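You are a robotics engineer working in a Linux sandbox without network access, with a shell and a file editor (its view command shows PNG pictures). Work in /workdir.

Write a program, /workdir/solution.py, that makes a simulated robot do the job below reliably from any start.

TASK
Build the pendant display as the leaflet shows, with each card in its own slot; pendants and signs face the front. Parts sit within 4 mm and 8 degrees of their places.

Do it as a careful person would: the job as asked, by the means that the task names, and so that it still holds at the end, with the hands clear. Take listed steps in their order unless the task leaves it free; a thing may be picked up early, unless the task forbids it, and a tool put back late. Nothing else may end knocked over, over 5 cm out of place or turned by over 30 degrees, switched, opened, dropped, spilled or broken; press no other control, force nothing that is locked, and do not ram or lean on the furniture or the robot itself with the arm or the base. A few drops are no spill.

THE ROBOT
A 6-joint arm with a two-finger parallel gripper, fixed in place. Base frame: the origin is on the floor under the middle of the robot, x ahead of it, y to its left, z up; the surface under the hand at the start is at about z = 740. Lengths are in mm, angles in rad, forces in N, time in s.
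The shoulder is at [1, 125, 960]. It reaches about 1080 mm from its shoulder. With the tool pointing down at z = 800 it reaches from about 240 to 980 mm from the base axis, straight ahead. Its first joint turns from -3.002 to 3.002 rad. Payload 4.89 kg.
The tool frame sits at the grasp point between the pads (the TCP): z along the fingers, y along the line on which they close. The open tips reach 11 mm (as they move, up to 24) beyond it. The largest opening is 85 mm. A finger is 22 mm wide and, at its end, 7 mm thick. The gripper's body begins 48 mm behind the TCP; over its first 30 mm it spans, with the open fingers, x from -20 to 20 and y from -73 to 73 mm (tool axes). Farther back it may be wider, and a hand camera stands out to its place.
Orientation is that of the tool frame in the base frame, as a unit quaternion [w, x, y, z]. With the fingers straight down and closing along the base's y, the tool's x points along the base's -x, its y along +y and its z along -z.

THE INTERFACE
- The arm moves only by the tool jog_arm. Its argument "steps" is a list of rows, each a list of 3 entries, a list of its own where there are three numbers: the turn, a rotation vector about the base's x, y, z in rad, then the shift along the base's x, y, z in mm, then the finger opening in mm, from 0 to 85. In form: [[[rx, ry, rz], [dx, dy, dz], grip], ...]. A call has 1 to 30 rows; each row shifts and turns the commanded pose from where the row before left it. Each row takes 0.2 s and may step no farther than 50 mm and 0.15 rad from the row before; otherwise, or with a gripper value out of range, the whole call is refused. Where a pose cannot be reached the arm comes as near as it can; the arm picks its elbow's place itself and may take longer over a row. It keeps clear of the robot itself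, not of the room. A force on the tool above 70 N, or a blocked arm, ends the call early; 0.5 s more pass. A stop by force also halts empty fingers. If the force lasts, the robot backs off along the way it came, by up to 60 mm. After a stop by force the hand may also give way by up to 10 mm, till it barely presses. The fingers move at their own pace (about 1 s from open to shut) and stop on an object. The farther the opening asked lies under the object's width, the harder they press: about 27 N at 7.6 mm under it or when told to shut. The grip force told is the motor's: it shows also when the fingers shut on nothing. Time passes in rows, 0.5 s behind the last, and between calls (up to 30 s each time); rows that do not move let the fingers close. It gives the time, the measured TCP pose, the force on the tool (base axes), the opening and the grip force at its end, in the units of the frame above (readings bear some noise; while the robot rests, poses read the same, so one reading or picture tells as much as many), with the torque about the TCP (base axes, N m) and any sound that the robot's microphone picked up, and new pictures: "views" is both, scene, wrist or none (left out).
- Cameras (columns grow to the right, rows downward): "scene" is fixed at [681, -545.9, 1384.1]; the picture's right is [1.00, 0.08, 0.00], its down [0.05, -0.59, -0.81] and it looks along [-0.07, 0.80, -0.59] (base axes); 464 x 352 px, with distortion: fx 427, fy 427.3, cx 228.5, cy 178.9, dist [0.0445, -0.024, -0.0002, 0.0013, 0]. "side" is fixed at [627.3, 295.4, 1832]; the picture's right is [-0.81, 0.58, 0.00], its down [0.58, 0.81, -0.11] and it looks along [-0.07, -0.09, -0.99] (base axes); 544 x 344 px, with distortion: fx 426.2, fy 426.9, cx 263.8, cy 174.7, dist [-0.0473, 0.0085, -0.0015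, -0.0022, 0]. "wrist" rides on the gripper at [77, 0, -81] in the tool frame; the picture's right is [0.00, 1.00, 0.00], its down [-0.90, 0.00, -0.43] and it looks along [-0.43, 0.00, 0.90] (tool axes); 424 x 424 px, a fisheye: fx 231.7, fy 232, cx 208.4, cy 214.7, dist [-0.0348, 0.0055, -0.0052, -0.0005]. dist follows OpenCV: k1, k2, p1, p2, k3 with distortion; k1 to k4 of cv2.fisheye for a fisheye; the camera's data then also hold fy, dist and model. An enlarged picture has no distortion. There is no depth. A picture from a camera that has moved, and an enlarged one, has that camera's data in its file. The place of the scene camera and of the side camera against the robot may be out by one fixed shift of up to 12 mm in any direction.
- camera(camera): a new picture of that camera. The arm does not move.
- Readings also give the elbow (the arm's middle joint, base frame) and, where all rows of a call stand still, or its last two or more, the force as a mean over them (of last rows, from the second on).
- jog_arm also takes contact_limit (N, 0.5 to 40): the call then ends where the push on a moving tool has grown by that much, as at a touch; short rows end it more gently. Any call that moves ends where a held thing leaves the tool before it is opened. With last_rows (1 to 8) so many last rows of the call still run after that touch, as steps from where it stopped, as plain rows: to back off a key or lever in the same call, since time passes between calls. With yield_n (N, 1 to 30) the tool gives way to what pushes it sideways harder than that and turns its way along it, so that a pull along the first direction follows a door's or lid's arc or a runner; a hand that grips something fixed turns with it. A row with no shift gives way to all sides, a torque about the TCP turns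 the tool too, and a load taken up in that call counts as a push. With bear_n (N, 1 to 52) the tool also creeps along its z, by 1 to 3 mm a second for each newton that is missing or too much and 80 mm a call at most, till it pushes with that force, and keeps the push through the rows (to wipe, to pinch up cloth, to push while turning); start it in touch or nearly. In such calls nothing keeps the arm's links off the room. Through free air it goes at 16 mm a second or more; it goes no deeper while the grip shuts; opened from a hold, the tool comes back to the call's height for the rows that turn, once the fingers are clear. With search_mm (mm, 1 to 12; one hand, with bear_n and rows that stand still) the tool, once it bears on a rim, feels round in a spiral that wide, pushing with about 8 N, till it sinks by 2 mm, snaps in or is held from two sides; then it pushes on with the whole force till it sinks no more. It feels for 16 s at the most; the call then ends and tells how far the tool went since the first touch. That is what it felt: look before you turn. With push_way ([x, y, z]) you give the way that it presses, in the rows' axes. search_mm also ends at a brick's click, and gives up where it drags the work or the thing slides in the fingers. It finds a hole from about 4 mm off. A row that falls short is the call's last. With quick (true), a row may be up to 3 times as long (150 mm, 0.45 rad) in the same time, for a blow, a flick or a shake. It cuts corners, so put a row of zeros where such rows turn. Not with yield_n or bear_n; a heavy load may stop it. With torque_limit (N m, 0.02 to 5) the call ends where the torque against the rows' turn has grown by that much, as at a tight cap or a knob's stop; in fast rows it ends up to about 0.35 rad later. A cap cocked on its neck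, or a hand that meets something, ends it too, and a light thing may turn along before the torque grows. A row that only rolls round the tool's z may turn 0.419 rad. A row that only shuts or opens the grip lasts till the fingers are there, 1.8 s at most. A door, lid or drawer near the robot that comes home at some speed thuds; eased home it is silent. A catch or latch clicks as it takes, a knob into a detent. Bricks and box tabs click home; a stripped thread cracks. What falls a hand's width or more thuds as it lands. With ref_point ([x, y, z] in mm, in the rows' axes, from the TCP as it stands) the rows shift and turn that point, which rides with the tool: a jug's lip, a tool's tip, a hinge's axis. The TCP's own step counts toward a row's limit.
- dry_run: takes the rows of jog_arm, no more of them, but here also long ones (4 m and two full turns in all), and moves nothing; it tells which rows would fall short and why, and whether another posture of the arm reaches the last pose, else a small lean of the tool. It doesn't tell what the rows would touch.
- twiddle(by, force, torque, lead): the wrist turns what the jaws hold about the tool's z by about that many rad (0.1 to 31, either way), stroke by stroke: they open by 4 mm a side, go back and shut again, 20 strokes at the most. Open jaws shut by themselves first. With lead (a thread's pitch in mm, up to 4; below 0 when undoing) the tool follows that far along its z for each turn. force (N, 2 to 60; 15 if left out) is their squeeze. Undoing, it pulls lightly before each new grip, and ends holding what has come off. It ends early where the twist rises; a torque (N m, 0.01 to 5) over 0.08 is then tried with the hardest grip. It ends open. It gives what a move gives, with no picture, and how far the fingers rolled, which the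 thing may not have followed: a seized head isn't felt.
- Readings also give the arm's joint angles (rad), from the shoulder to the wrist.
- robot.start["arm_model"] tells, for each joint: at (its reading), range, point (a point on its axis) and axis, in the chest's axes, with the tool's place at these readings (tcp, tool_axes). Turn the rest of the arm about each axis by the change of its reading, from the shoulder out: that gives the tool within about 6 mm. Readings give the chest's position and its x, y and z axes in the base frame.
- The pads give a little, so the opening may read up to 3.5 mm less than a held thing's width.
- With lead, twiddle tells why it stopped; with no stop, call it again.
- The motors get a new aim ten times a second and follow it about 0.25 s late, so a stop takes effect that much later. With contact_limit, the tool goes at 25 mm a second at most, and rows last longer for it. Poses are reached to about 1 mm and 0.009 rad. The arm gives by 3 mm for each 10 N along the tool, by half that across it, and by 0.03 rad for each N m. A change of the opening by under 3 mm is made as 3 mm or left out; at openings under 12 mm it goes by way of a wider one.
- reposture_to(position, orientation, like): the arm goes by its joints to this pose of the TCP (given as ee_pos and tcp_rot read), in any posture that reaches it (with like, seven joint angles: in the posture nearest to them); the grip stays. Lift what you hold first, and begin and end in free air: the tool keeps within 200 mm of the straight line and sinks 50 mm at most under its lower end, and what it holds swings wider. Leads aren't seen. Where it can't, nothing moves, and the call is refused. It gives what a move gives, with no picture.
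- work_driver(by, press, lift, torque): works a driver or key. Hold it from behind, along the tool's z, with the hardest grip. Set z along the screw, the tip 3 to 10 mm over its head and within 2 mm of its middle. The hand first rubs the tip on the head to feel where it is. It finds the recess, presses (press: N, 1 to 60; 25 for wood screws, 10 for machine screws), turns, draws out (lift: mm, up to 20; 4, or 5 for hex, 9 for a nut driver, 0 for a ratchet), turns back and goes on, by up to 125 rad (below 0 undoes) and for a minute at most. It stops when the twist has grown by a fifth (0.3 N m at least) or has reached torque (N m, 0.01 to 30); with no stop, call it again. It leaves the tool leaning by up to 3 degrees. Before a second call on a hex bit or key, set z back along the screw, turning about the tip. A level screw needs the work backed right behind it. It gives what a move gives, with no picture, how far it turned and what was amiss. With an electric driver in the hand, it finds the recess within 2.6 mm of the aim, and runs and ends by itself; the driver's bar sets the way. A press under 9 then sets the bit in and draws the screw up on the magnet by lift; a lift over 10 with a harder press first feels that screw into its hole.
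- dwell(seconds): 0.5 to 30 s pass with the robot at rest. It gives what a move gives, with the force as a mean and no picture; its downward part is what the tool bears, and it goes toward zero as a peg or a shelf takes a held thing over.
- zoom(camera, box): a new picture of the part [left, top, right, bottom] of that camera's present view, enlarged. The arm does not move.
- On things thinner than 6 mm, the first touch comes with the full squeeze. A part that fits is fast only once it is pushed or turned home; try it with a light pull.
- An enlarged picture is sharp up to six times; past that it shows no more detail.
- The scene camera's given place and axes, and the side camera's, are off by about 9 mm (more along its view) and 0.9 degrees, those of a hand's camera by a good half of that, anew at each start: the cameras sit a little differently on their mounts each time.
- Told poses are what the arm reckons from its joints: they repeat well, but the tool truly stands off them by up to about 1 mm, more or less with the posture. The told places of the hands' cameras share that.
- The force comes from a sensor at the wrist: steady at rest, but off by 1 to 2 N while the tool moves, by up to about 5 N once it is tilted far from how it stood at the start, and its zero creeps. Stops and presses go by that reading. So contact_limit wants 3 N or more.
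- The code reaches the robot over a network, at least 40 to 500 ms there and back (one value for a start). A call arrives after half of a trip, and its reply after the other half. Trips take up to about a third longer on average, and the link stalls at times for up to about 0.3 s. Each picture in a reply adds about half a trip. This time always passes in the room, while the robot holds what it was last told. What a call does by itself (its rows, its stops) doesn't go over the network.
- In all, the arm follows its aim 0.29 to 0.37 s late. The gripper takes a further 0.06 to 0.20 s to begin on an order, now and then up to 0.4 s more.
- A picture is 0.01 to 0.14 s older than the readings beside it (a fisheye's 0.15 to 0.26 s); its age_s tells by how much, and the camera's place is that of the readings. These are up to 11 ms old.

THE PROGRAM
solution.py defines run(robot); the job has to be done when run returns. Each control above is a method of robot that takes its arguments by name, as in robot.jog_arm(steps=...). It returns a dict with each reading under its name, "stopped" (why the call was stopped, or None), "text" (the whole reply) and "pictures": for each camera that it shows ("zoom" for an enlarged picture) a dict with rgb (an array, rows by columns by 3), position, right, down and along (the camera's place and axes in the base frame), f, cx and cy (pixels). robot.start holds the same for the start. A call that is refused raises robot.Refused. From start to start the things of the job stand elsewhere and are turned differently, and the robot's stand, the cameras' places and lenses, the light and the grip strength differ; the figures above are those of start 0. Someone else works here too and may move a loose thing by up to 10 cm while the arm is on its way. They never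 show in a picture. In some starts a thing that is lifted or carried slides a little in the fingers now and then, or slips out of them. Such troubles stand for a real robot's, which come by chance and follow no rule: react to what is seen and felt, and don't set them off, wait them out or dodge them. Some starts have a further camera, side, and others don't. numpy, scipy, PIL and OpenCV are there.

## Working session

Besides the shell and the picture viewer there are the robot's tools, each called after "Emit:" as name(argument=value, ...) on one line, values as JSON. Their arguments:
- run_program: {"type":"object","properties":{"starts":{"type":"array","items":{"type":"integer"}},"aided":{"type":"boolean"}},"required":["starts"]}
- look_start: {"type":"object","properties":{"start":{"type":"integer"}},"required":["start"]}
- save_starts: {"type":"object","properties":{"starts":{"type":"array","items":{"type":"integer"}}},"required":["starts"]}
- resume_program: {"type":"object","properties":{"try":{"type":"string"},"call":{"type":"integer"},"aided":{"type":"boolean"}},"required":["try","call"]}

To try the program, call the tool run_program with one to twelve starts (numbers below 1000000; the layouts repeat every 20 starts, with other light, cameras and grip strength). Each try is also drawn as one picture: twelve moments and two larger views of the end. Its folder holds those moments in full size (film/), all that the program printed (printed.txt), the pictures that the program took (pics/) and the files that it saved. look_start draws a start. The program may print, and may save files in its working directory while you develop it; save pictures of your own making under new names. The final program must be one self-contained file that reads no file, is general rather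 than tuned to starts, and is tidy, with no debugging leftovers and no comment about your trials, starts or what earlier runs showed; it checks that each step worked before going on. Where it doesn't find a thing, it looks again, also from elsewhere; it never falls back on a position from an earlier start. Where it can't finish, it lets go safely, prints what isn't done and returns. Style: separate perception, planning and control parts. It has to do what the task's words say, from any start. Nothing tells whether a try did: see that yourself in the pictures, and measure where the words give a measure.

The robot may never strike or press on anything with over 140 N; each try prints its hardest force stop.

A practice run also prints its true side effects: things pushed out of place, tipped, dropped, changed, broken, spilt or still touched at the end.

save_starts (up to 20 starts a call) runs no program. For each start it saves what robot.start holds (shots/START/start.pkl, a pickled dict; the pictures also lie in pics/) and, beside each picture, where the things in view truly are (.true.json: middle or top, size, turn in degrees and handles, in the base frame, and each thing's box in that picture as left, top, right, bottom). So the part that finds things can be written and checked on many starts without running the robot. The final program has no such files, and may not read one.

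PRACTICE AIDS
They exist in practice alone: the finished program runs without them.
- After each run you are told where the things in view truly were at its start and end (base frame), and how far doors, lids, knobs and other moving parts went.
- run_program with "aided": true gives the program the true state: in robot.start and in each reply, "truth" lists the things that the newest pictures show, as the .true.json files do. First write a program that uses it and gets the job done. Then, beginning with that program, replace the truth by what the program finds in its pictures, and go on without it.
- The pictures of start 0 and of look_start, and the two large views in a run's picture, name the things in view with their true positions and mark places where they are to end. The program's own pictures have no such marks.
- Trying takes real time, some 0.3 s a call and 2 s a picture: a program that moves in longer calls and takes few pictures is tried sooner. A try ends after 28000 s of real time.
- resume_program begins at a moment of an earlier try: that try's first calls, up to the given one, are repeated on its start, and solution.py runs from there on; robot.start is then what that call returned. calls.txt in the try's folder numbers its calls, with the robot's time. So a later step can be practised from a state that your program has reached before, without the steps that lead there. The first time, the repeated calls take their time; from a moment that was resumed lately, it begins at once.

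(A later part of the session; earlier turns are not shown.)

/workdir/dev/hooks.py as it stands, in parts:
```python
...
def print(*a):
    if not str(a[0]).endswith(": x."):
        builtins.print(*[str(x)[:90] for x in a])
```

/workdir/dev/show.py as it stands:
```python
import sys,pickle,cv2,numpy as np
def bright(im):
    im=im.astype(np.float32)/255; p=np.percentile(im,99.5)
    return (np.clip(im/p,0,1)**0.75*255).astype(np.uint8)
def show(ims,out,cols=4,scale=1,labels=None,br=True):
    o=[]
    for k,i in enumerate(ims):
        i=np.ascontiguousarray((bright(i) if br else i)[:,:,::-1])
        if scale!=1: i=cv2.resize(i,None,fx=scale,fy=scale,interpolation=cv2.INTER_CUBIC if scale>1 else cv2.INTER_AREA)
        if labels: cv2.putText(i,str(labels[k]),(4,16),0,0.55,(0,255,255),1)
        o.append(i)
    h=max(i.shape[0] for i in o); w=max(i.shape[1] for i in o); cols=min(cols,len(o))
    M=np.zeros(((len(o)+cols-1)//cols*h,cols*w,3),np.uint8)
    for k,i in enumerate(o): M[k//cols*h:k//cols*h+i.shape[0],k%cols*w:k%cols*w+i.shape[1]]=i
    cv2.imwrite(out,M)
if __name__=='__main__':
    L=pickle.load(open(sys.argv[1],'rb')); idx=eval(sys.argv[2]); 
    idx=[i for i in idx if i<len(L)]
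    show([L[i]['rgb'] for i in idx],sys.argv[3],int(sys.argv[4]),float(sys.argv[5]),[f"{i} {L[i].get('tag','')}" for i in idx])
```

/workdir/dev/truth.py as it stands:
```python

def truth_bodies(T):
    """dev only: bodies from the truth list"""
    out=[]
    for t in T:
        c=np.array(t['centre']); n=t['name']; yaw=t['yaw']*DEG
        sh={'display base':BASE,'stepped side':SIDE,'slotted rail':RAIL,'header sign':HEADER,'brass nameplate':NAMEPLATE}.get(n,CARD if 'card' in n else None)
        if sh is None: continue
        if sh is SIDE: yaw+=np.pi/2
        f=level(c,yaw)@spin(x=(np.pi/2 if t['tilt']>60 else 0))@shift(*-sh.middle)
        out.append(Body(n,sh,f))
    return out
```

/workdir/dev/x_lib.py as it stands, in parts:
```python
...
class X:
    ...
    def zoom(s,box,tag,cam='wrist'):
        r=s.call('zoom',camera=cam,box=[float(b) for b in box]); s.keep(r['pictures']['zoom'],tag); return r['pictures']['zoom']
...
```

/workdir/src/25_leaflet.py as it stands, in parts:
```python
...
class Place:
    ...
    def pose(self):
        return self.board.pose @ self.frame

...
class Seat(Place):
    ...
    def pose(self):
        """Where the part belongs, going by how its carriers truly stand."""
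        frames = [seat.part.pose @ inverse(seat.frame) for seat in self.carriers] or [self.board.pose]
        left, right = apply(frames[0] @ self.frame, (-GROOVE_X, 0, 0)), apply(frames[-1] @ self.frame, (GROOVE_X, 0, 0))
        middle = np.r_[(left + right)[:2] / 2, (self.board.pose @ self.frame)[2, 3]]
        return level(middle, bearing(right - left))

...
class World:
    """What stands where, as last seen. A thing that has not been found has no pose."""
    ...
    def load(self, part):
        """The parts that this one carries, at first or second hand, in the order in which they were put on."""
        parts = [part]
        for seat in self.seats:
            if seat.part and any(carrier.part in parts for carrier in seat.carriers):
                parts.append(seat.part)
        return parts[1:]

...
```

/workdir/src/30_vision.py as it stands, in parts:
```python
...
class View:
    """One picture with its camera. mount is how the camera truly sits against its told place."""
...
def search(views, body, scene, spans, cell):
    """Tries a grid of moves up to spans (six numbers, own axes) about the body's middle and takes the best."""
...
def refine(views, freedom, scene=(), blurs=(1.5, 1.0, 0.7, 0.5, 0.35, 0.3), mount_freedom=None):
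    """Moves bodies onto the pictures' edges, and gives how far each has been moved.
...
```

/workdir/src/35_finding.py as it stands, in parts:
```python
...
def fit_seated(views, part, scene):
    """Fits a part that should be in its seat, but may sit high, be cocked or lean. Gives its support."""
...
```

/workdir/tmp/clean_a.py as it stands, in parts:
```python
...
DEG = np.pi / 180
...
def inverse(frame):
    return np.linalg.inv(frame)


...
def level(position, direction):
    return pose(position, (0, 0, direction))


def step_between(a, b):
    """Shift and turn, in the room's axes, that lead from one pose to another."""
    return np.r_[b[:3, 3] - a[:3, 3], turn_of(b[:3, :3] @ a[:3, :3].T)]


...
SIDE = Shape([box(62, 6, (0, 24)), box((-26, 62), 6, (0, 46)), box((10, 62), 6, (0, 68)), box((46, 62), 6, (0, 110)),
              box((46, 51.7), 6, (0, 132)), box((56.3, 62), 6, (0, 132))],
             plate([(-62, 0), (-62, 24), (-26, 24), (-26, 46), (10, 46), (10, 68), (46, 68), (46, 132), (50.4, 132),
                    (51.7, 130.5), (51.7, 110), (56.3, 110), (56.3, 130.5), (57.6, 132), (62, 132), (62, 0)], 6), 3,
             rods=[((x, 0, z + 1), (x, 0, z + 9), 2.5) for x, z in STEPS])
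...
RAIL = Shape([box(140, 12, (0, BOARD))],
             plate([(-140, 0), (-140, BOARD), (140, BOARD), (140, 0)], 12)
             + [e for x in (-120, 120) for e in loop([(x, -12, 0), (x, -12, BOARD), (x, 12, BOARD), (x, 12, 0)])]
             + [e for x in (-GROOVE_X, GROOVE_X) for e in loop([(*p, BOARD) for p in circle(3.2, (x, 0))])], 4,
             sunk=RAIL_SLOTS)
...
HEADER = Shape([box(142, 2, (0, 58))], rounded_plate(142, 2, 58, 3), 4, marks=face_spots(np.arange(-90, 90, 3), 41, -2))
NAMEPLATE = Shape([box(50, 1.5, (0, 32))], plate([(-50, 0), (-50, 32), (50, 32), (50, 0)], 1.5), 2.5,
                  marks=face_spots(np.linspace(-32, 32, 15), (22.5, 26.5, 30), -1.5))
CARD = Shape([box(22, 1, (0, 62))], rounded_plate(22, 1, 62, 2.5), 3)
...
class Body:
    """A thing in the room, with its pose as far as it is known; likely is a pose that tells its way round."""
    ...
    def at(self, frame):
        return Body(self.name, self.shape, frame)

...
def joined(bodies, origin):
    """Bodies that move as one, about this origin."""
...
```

View /workdir/tmp/final_0.png

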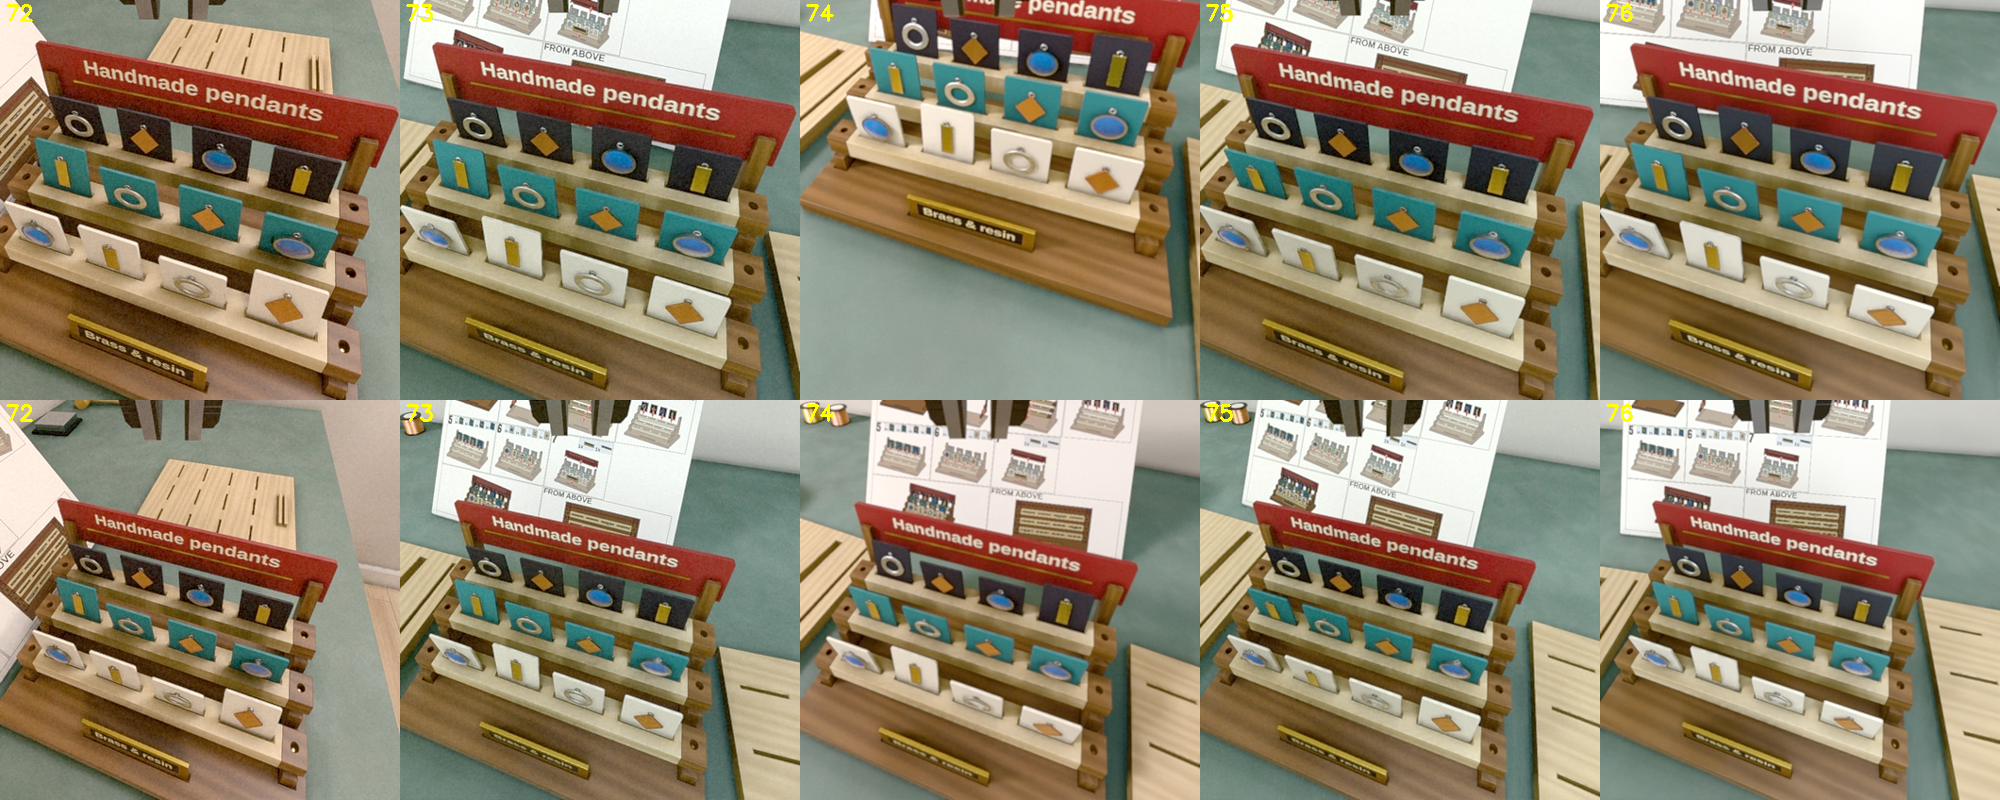

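View /workdir/tmp/final_1.png

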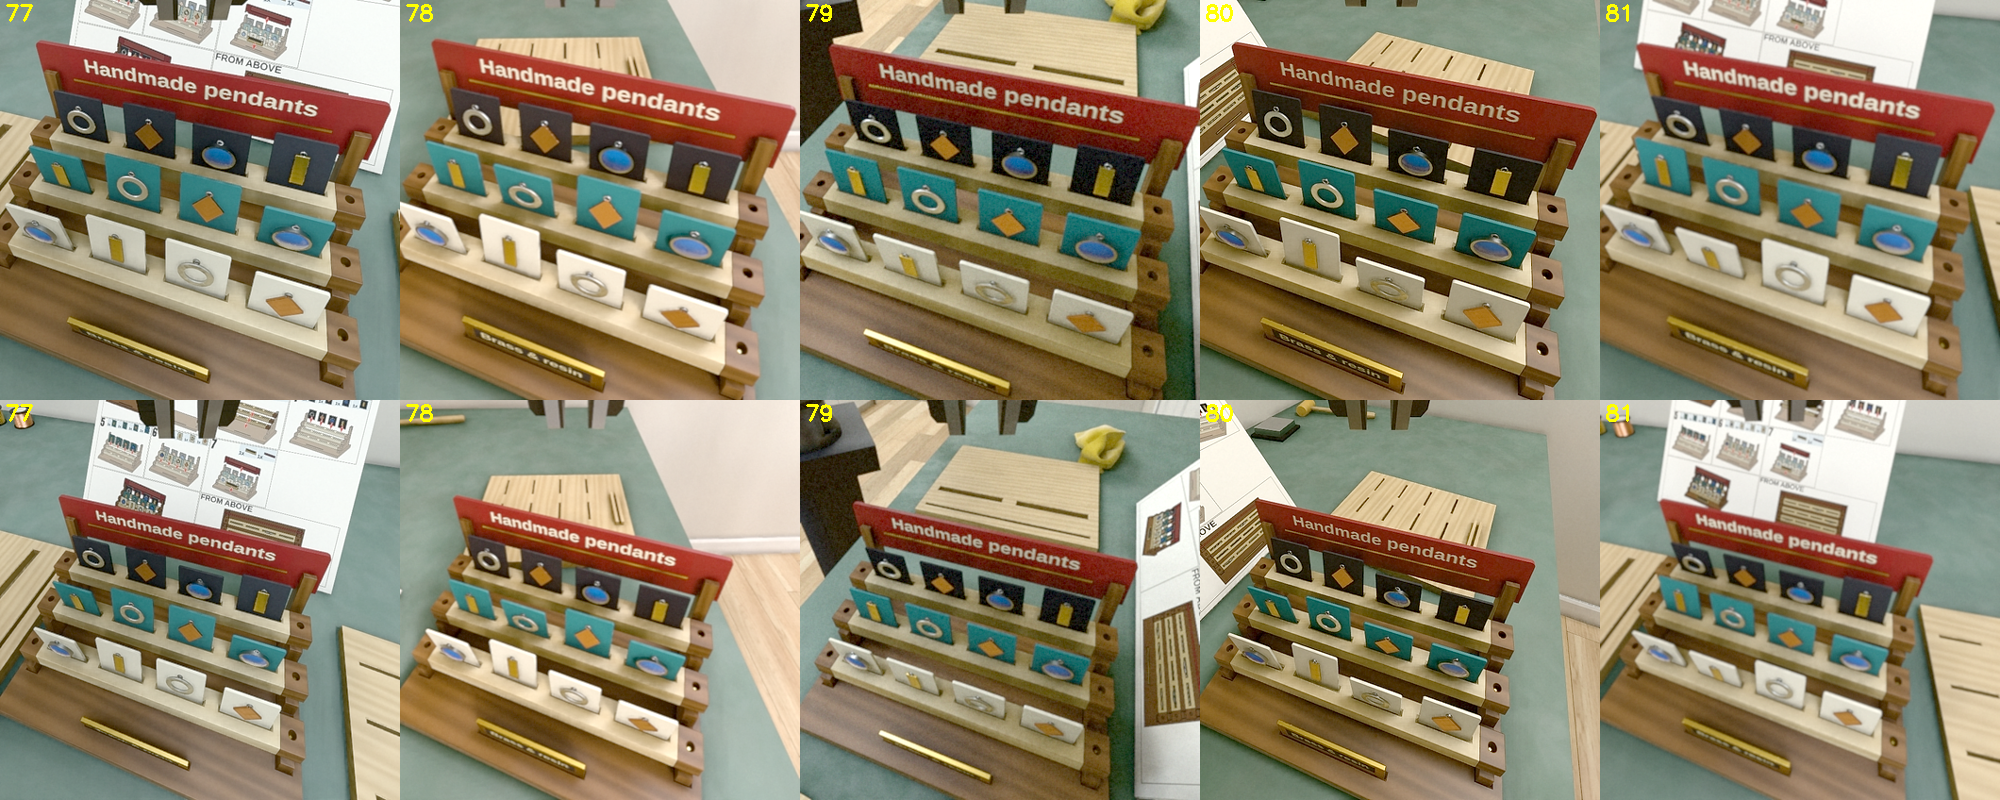

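```bash
cd /workdir; python3 - <<'E'
import pickle,glob,collections
C=collections.defaultdict(collections.Counter)
for f in sorted(glob.glob('runs/*/log.pkl')):
    if '029' in f or '031' in f: continue
    import os
    if os.path.getsize(f)>2.5e8: continue
    L=pickle.load(open(f,'rb'))
    T=[e for e in L if e.get('truth')]
    if not T: continue
    out=[]
    for t in T[-1]['truth']:
        z=t['centre'][2]
        if 'nameplate' in t['name'] and z==764 or 'card' in t['name'] and z in(807,829,851) or 'header' in t['name'] and z==879:
            C[t['name'].split()[-1]][t['tilt']]+=1
            if 'nameplate' in t['name']: out.append(t['tilt'])
    print(f,out,end='; ')
print(); print({k:sorted(v.items()) for k,v in C.items()})
E
grep -h "SEATED nameplate" runs/031_*/notes.txt runs/024_*/notes.txt | cut -c1-120
```

```text
runs/006_start10/log.pkl []; runs/006_start13/log.pkl []; runs/006_start15/log.pkl []; runs/006_start2/log.pkl []; runs/006_start3/log.pkl []; runs/006_start8/log.pkl []; runs/007_start1/log.pkl []; runs/008_start4/log.pkl [0]; runs/009_start4/log.pkl []; runs/010_start3/log.pkl []; runs/010_start4/log.pkl []; runs/010_start5/log.pkl []; runs/010_start6/log.pkl []; runs/010_start7/log.pkl []; runs/010_start9/log.pkl []; runs/011_start11/log.pkl [6]; runs/011_start12/log.pkl []; runs/011_start4/log.pkl []; runs/011_start7/log.pkl []; runs/012_start17/log.pkl []; runs/012_start18/log.pkl []; runs/012_start19/log.pkl [67]; runs/013_start10/log.pkl [0]; runs/013_start13/log.pkl [0]; runs/014_start0/log.pkl []; runs/014_start15/log.pkl []; runs/014_start17/log.pkl []; runs/014_start2/log.pkl []; runs/015_start15/log.pkl []; runs/015_start2/log.pkl []; runs/016_start15/log.pkl []; runs/016_start2/log.pkl [0]; runs/016_start5/log.pkl [0]; runs/020_start10/log.pkl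 []; runs/020_start15/log.pkl [0]; runs/020_start3/log.pkl [0]; runs/020_start7/log.pkl [6]; runs/021_start1/log.pkl [0]; runs/021_start10/log.pkl [0]; runs/021_start12/log.pkl []; runs/021_start5/log.pkl []; runs/023_start12/log.pkl [6]; runs/027_start102/log.pkl [0]; runs/027_start104/log.pkl []; runs/027_start106/log.pkl [6]; runs/027_start109/log.pkl [4]; runs/027_start111/log.pkl [0]; runs/027_start114/log.pkl [6]; runs/027_start117/log.pkl [0]; runs/027_start119/log.pkl [6]; 
{'nameplate': [(0, 12), (4, 1), (6, 6), (67, 1)], 'card': [(0, 18), (1, 15), (2, 21), (3, 9), (4, 7), (5, 127), (175, 1), (176, 1), (177, 1), (178, 1), (180, 1)], 'sign': [(0, 19)]}
[419|130] SEATED nameplate 0.9 [ 0.026  0.866 -0.024  0.112 -0.001 -0.001]
[429|135] SEATED nameplate 0.9 [-0.057  0.885 -0.004  0.113 -0.001 -0.001]
[504|181] SEATED nameplate 0.87 [-0.347  1.026  0.114  0.124 -0.    -0.001]
[514|186] SEATED nameplate 0.87 [ 0.046  0.971  0.183  0.126  0.001 -0.001]
[434|137] SEATED nameplate 0.9 [ 0.75   0.896  0.019  0.119 -0.    -0.001]
[444|142] SEATED nameplate 0.9 [ 0.896  0.852  0.047  0.118 -0.    -0.001]
[463|150] SEATED nameplate 0.83 [-0.35   0.167  0.02   0.005 -0.002 -0.001]
[473|155] SEATED nameplate 0.83 [-0.162  0.15  -0.001  0.004 -0.002 -0.001]
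[474|162] SEATED nameplate 0.83 [ 0.794  0.157  0.358  0.001  0.001 -0.   ]
[484|167] SEATED nameplate 0.84 [ 0.662  0.155  0.369  0.001  0.001 -0.   ]
[438|146] SEATED nameplate 0.88 [-0.025  0.7    0.239  0.11   0.001  0.001]
[448|151] SEATED nameplate 0.89 [-0.001  0.69   0.271  0.11   0.001  0.001]
[440|155] SEATED nameplate 0.82 [ 1.126  0.227 -0.085  0.015 -0.001 -0.001]
[450|160] SEATED nameplate 0.86 [0.588 0.247 0.243 0.048 0.    0.002]
[453|150] SEATED nameplate 0.85 [-0.305  0.259  0.089  0.009 -0.002  0.002]
[463|155] SEATED nameplate 0.85 [-0.066  0.25   0.117  0.009 -0.002  0.002]
[441|142] SEATED nameplate 0.87 [1.278 0.635 0.274 0.1   0.    0.002]
[451|147] SEATED nameplate 0.88 [1.144 0.652 0.237 0.1   0.    0.002]
[449|156] SEATED nameplate 0.87 [ 0.312  0.166  0.012  0.005 -0.001  0.   ]
[459|161] SEATED nameplate 0.87 [ 0.531  0.151  0.022  0.005 -0.001 -0.   ]
[502|161] SEATED nameplate 0.89 [-0.526  0.192 -0.129  0.001 -0.003  0.001]
[512|166] SEATED nameplate 0.89 [-0.615  0.223 -0.129  0.003 -0.003  0.   ]
[490|175] SEATED nameplate 0.88 [-0.97   0.253 -0.081  0.012 -0.001 -0.002]
[500|180] SEATED nameplate 0.88 [-0.809  0.23   0.003  0.019  0.    -0.002]
[694|233] SEATED nameplate 0.9 [2.277 0.384 0.328 0.095 0.001 0.004]
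[704|238] SEATED nameplate 0.92 [1.5   0.476 0.237 0.094 0.    0.002]
[714|243] SEATED nameplate 0.92 [1.582 0.414 0.295 0.094 0.001 0.003]
[724|248] SEATED nameplate 0.92 [1.587 0.443 0.254 0.095 0.001 0.003]
[478|163] SEATED nameplate 0.82 [-1.039  0.215 -0.048  0.006 -0.002 -0.   ]
[488|168] SEATED nameplate 0.86 [-0.841  0.124  0.084  0.008 -0.001  0.001]
[555|196] SEATED nameplate 0.84 [ 0.216  0.13   0.117  0.003 -0.    -0.   ]
[565|201] SEATED nameplate 0.83 [-0.007  0.154  0.083  0.003 -0.001 -0.001]
[419|139] SEATED nameplate 0.89 [ 0.408  0.244 -0.099  0.011 -0.003 -0.   ]
[429|144] SEATED nameplate 0.9 [ 0.6    0.219 -0.006  0.013 -0.002  0.   ]
[425|144] SEATED nameplate 0.88 [-0.308  0.846  0.14   0.119  0.001 -0.001]
[435|149] SEATED nameplate 0.88 [-0.387  0.865  0.175  0.121  0.001 -0.001]
[444|154] SEATED nameplate 0.84 [-1.048  0.338  0.107  0.015 -0.001 -0.002]
[454|159] SEATED nameplate 0.85 [-0.877  0.329  0.084  0.014 -0.    -0.002]
```

```bash
cd /workdir; cat > tmp/t111.py <<'E'
exec(open('/workdir/dev/load.py').read())
from PIL import Image
def note(*a): pass
B={72:(561,327,-137),73:(622,99,-45),74:(547,292,-41),75:(631,169,-42),76:(639,193,-52),77:(540,179,-45.5),78:(647,212,-155),79:(638,112,46),80:(645,205,-129),81:(552,183,-48)}
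def pic(n):
    p=json.load(open(n[:-4]+'.json')); p['rgb']=np.array(Image.open(n).convert('RGB')); return p
for k,(x,y,a) in B.items():
    F=sorted(glob.glob('runs/032_start%d/pics/*zoom.png'%k),key=lambda f:int(f.split('/')[-1].split('_')[0])); out={}
    for idx,which in ((-1,['nameplate']),(-5,['black'])):
        v=View(pic(F[idx])); w=World(); w.base.pose=level((x,y,740),a*DEG)
        if idx==-5 and k==74: v=View(pic(F[-2]))
        parts={s.name:Body(s.kind,{'side':SIDE,'rail':RAIL,'header':HEADER,'nameplate':NAMEPLATE}.get(s.kind,CARD),w.base.pose@s.frame) for s in w.seats}
        rigid=[w.base]+[p for p in parts.values() if p.shape in (SIDE,RAIL,HEADER)]; g=joined(rigid,w.base.pose); rest=[p for p in parts.values() if p not in rigid]
        search([v],g,rest,np.array([10,10,8,0,0,0.02]),1.5); refine([v],{g:(4,4,4,.015,.015,.015)},rest,blurs=(2.5,2,1.5,1,.7,.5,.35))
        m=g.pose@inverse(w.base.pose)
        for p in [w.base,*parts.values()]: p.pose=m@p.pose
        for n,p in parts.items():
            if n.split()[0] in which:
                goal=p.at(p.pose); f=fit_seated([v],p,[w.base,*parts.values()])
                out.setdefault(which[0],[]).append('%.1fmm/%.1f°(%.2f)'%(np.linalg.norm(p.middle-goal.middle),np.linalg.norm(step_between(p.pose,goal.pose)[3:])/DEG,f))
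    print(k,out)
E
python3 tmp/t111.py; python3 - <<'E'
import pickle,glob,os
for f in sorted(glob.glob('/workdir/runs/*/log.pkl')):
    if '029' in f or '031' in f or os.path.getsize(f)>2.5e8: continue
    T=[e for e in pickle.load(open(f,'rb')) if e.get('truth')]
    if T:
        for t in T[-1]['truth']:
            if 'card' in t['name'] and t['centre'][2] in(807,829,851) and t['tilt']>8: print(f,t['name'],t['centre'],t['tilt'],open(f.replace('log.pkl','printed.txt')).read()[-100:].replace('\n','|'))
E
```

```text
72 {'nameplate': ['1.8mm/6.4°(0.82)'], 'black': ['2.0mm/4.9°(0.86)', '1.7mm/2.3°(0.91)', '1.3mm/3.1°(0.91)', '2.2mm/4.6°(0.93)']}
73 {'nameplate': ['0.4mm/1.3°(0.81)'], 'black': ['2.4mm/5.4°(0.71)', '1.6mm/3.3°(0.74)', '0.5mm/0.2°(0.77)', '1.3mm/3.0°(0.83)']}
74 {'nameplate': ['0.4mm/0.3°(0.88)'], 'black': ['2.9mm/6.5°(0.86)', '1.8mm/4.1°(0.89)', '1.8mm/3.9°(0.83)', '2.9mm/7.1°(0.84)']}
75 {'nameplate': ['0.3mm/0.4°(0.86)'], 'black': ['2.1mm/4.9°(0.80)', '2.0mm/4.8°(0.87)', '2.0mm/4.8°(0.88)', '1.2mm/2.8°(0.86)']}
76 {'nameplate': ['1.5mm/2.1°(0.82)'], 'black': ['1.0mm/2.0°(0.67)', '1.8mm/4.4°(0.89)', '1.9mm/4.2°(0.84)', '0.6mm/0.2°(0.71)']}
77 {'nameplate': ['1.1mm/5.7°(0.89)'], 'black': ['0.2mm/0.4°(0.84)', '1.9mm/3.9°(0.88)', '1.2mm/2.9°(0.86)', '2.8mm/6.6°(0.91)']}
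78 {'nameplate': ['2.1mm/2.3°(0.81)'], 'black': ['1.4mm/3.3°(0.77)', '2.2mm/5.0°(0.89)', '0.5mm/1.0°(0.74)', '0.5mm/1.3°(0.84)']}
79 {'nameplate': ['1.8mm/4.6°(0.82)'], 'black': ['1.9mm/4.5°(0.78)', '2.0mm/4.5°(0.80)', '1.9mm/4.7°(0.90)', '0.2mm/0.2°(0.86)']}
80 {'nameplate': ['1.0mm/0.5°(0.89)'], 'black': ['2.4mm/5.5°(0.88)', '2.5mm/5.7°(0.91)', '1.9mm/4.5°(0.90)', '2.1mm/4.5°(0.93)']}
81 {'nameplate': ['1.6mm/1.6°(0.79)'], 'black': ['2.0mm/4.4°(0.82)', '1.1mm/1.9°(0.76)', '2.0mm/4.8°(0.87)', '3.1mm/7.2°(0.89)']}
/workdir/runs/016_start15/log.pkl round pendant card [535.0, 203.0, 807.0] 175 o room to grip the nameplate.|Not in place: black ring card, black diamond card, header, nameplate.|
/workdir/runs/016_start15/log.pkl ring pendant card [604.0, 191.0, 829.0] 177 o room to grip the nameplate.|Not in place: black ring card, black diamond card, header, nameplate.|
/workdir/runs/016_start5/log.pkl bar pendant card [618.0, 93.0, 807.0] 180 o into its place.|white round card: the white round card is not where it was.|The display is built.|
/workdir/runs/016_start5/log.pkl ring pendant card [626.0, 153.0, 807.0] 176 o into its place.|white round card: the white round card is not where it was.|The display is built.|
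/workdir/runs/016_start5/log.pkl ring pendant card [583.0, 97.0, 829.0] 178 o into its place.|white round card: the white round card is not where it was.|The display is built.|
```

```bash
cd /workdir; python3 - <<'E'
import glob,cv2,numpy as np
def tile(k,idx):
    F=sorted(glob.glob('runs/032_start%d/pics/*zoom.png'%k),key=lambda f:int(f.split('/')[-1].split('_')[0]))
    im=cv2.imread(F[idx]).astype(np.float32); im=255*(im/np.percentile(im,99.5)).clip(0,1)**0.8
    im=cv2.resize(im.astype(np.uint8)[::-1,::-1].copy(),(900,900),interpolation=cv2.INTER_CUBIC)[:640]; cv2.putText(im,str(k),(5,25),0,0.9,(0,255,255),2); return im
cv2.imwrite('tmp/final_2.png',np.hstack([tile(72,-3),tile(77,-3)]))
E
cmp solution.py runs/032_start72/solution.py && echo same; grep -n -i "# dev\|note(\|open(\|truth\|trial\|start [0-9]" solution.py; grep -c "" solution.py
```

```text
same
2577
```

View /workdir/tmp/final_2.png

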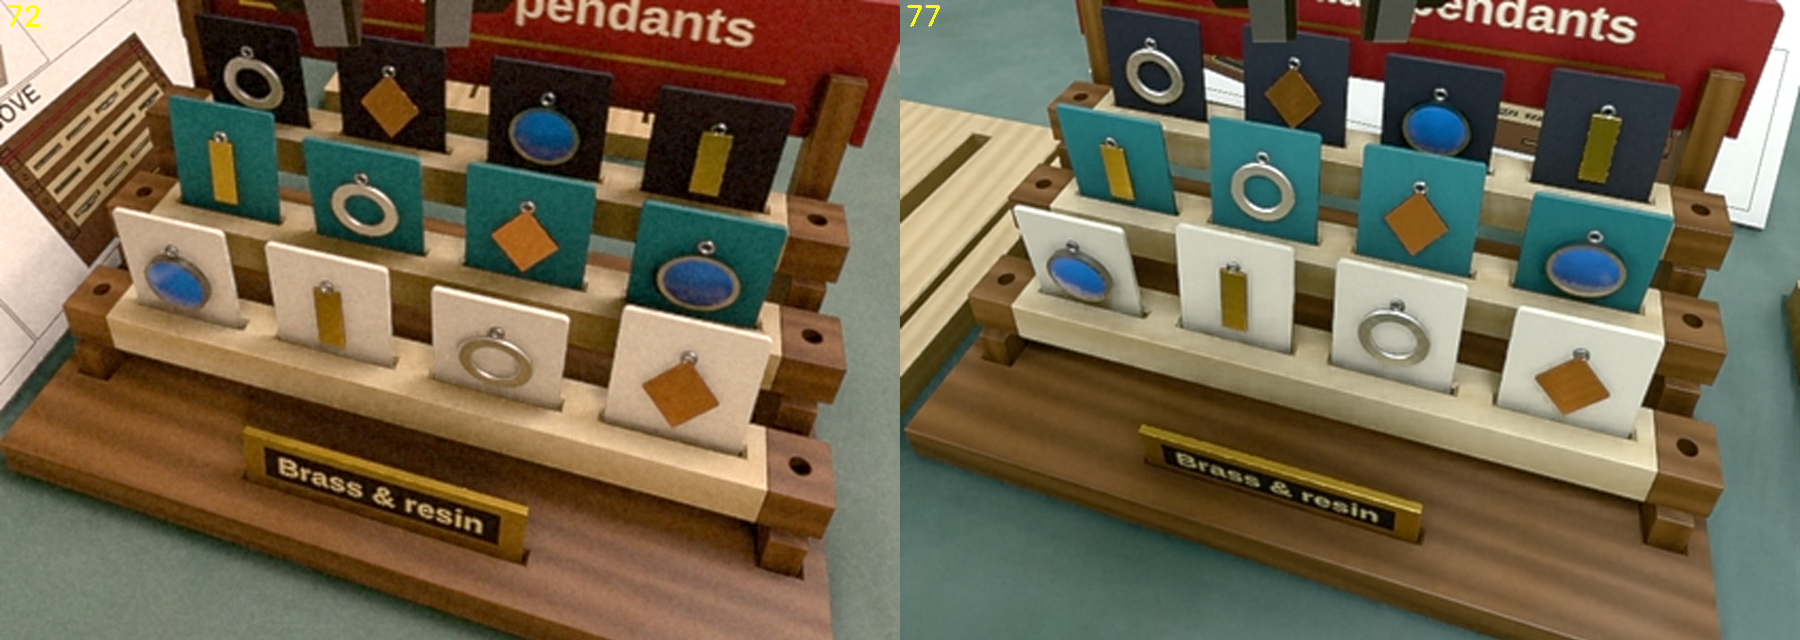

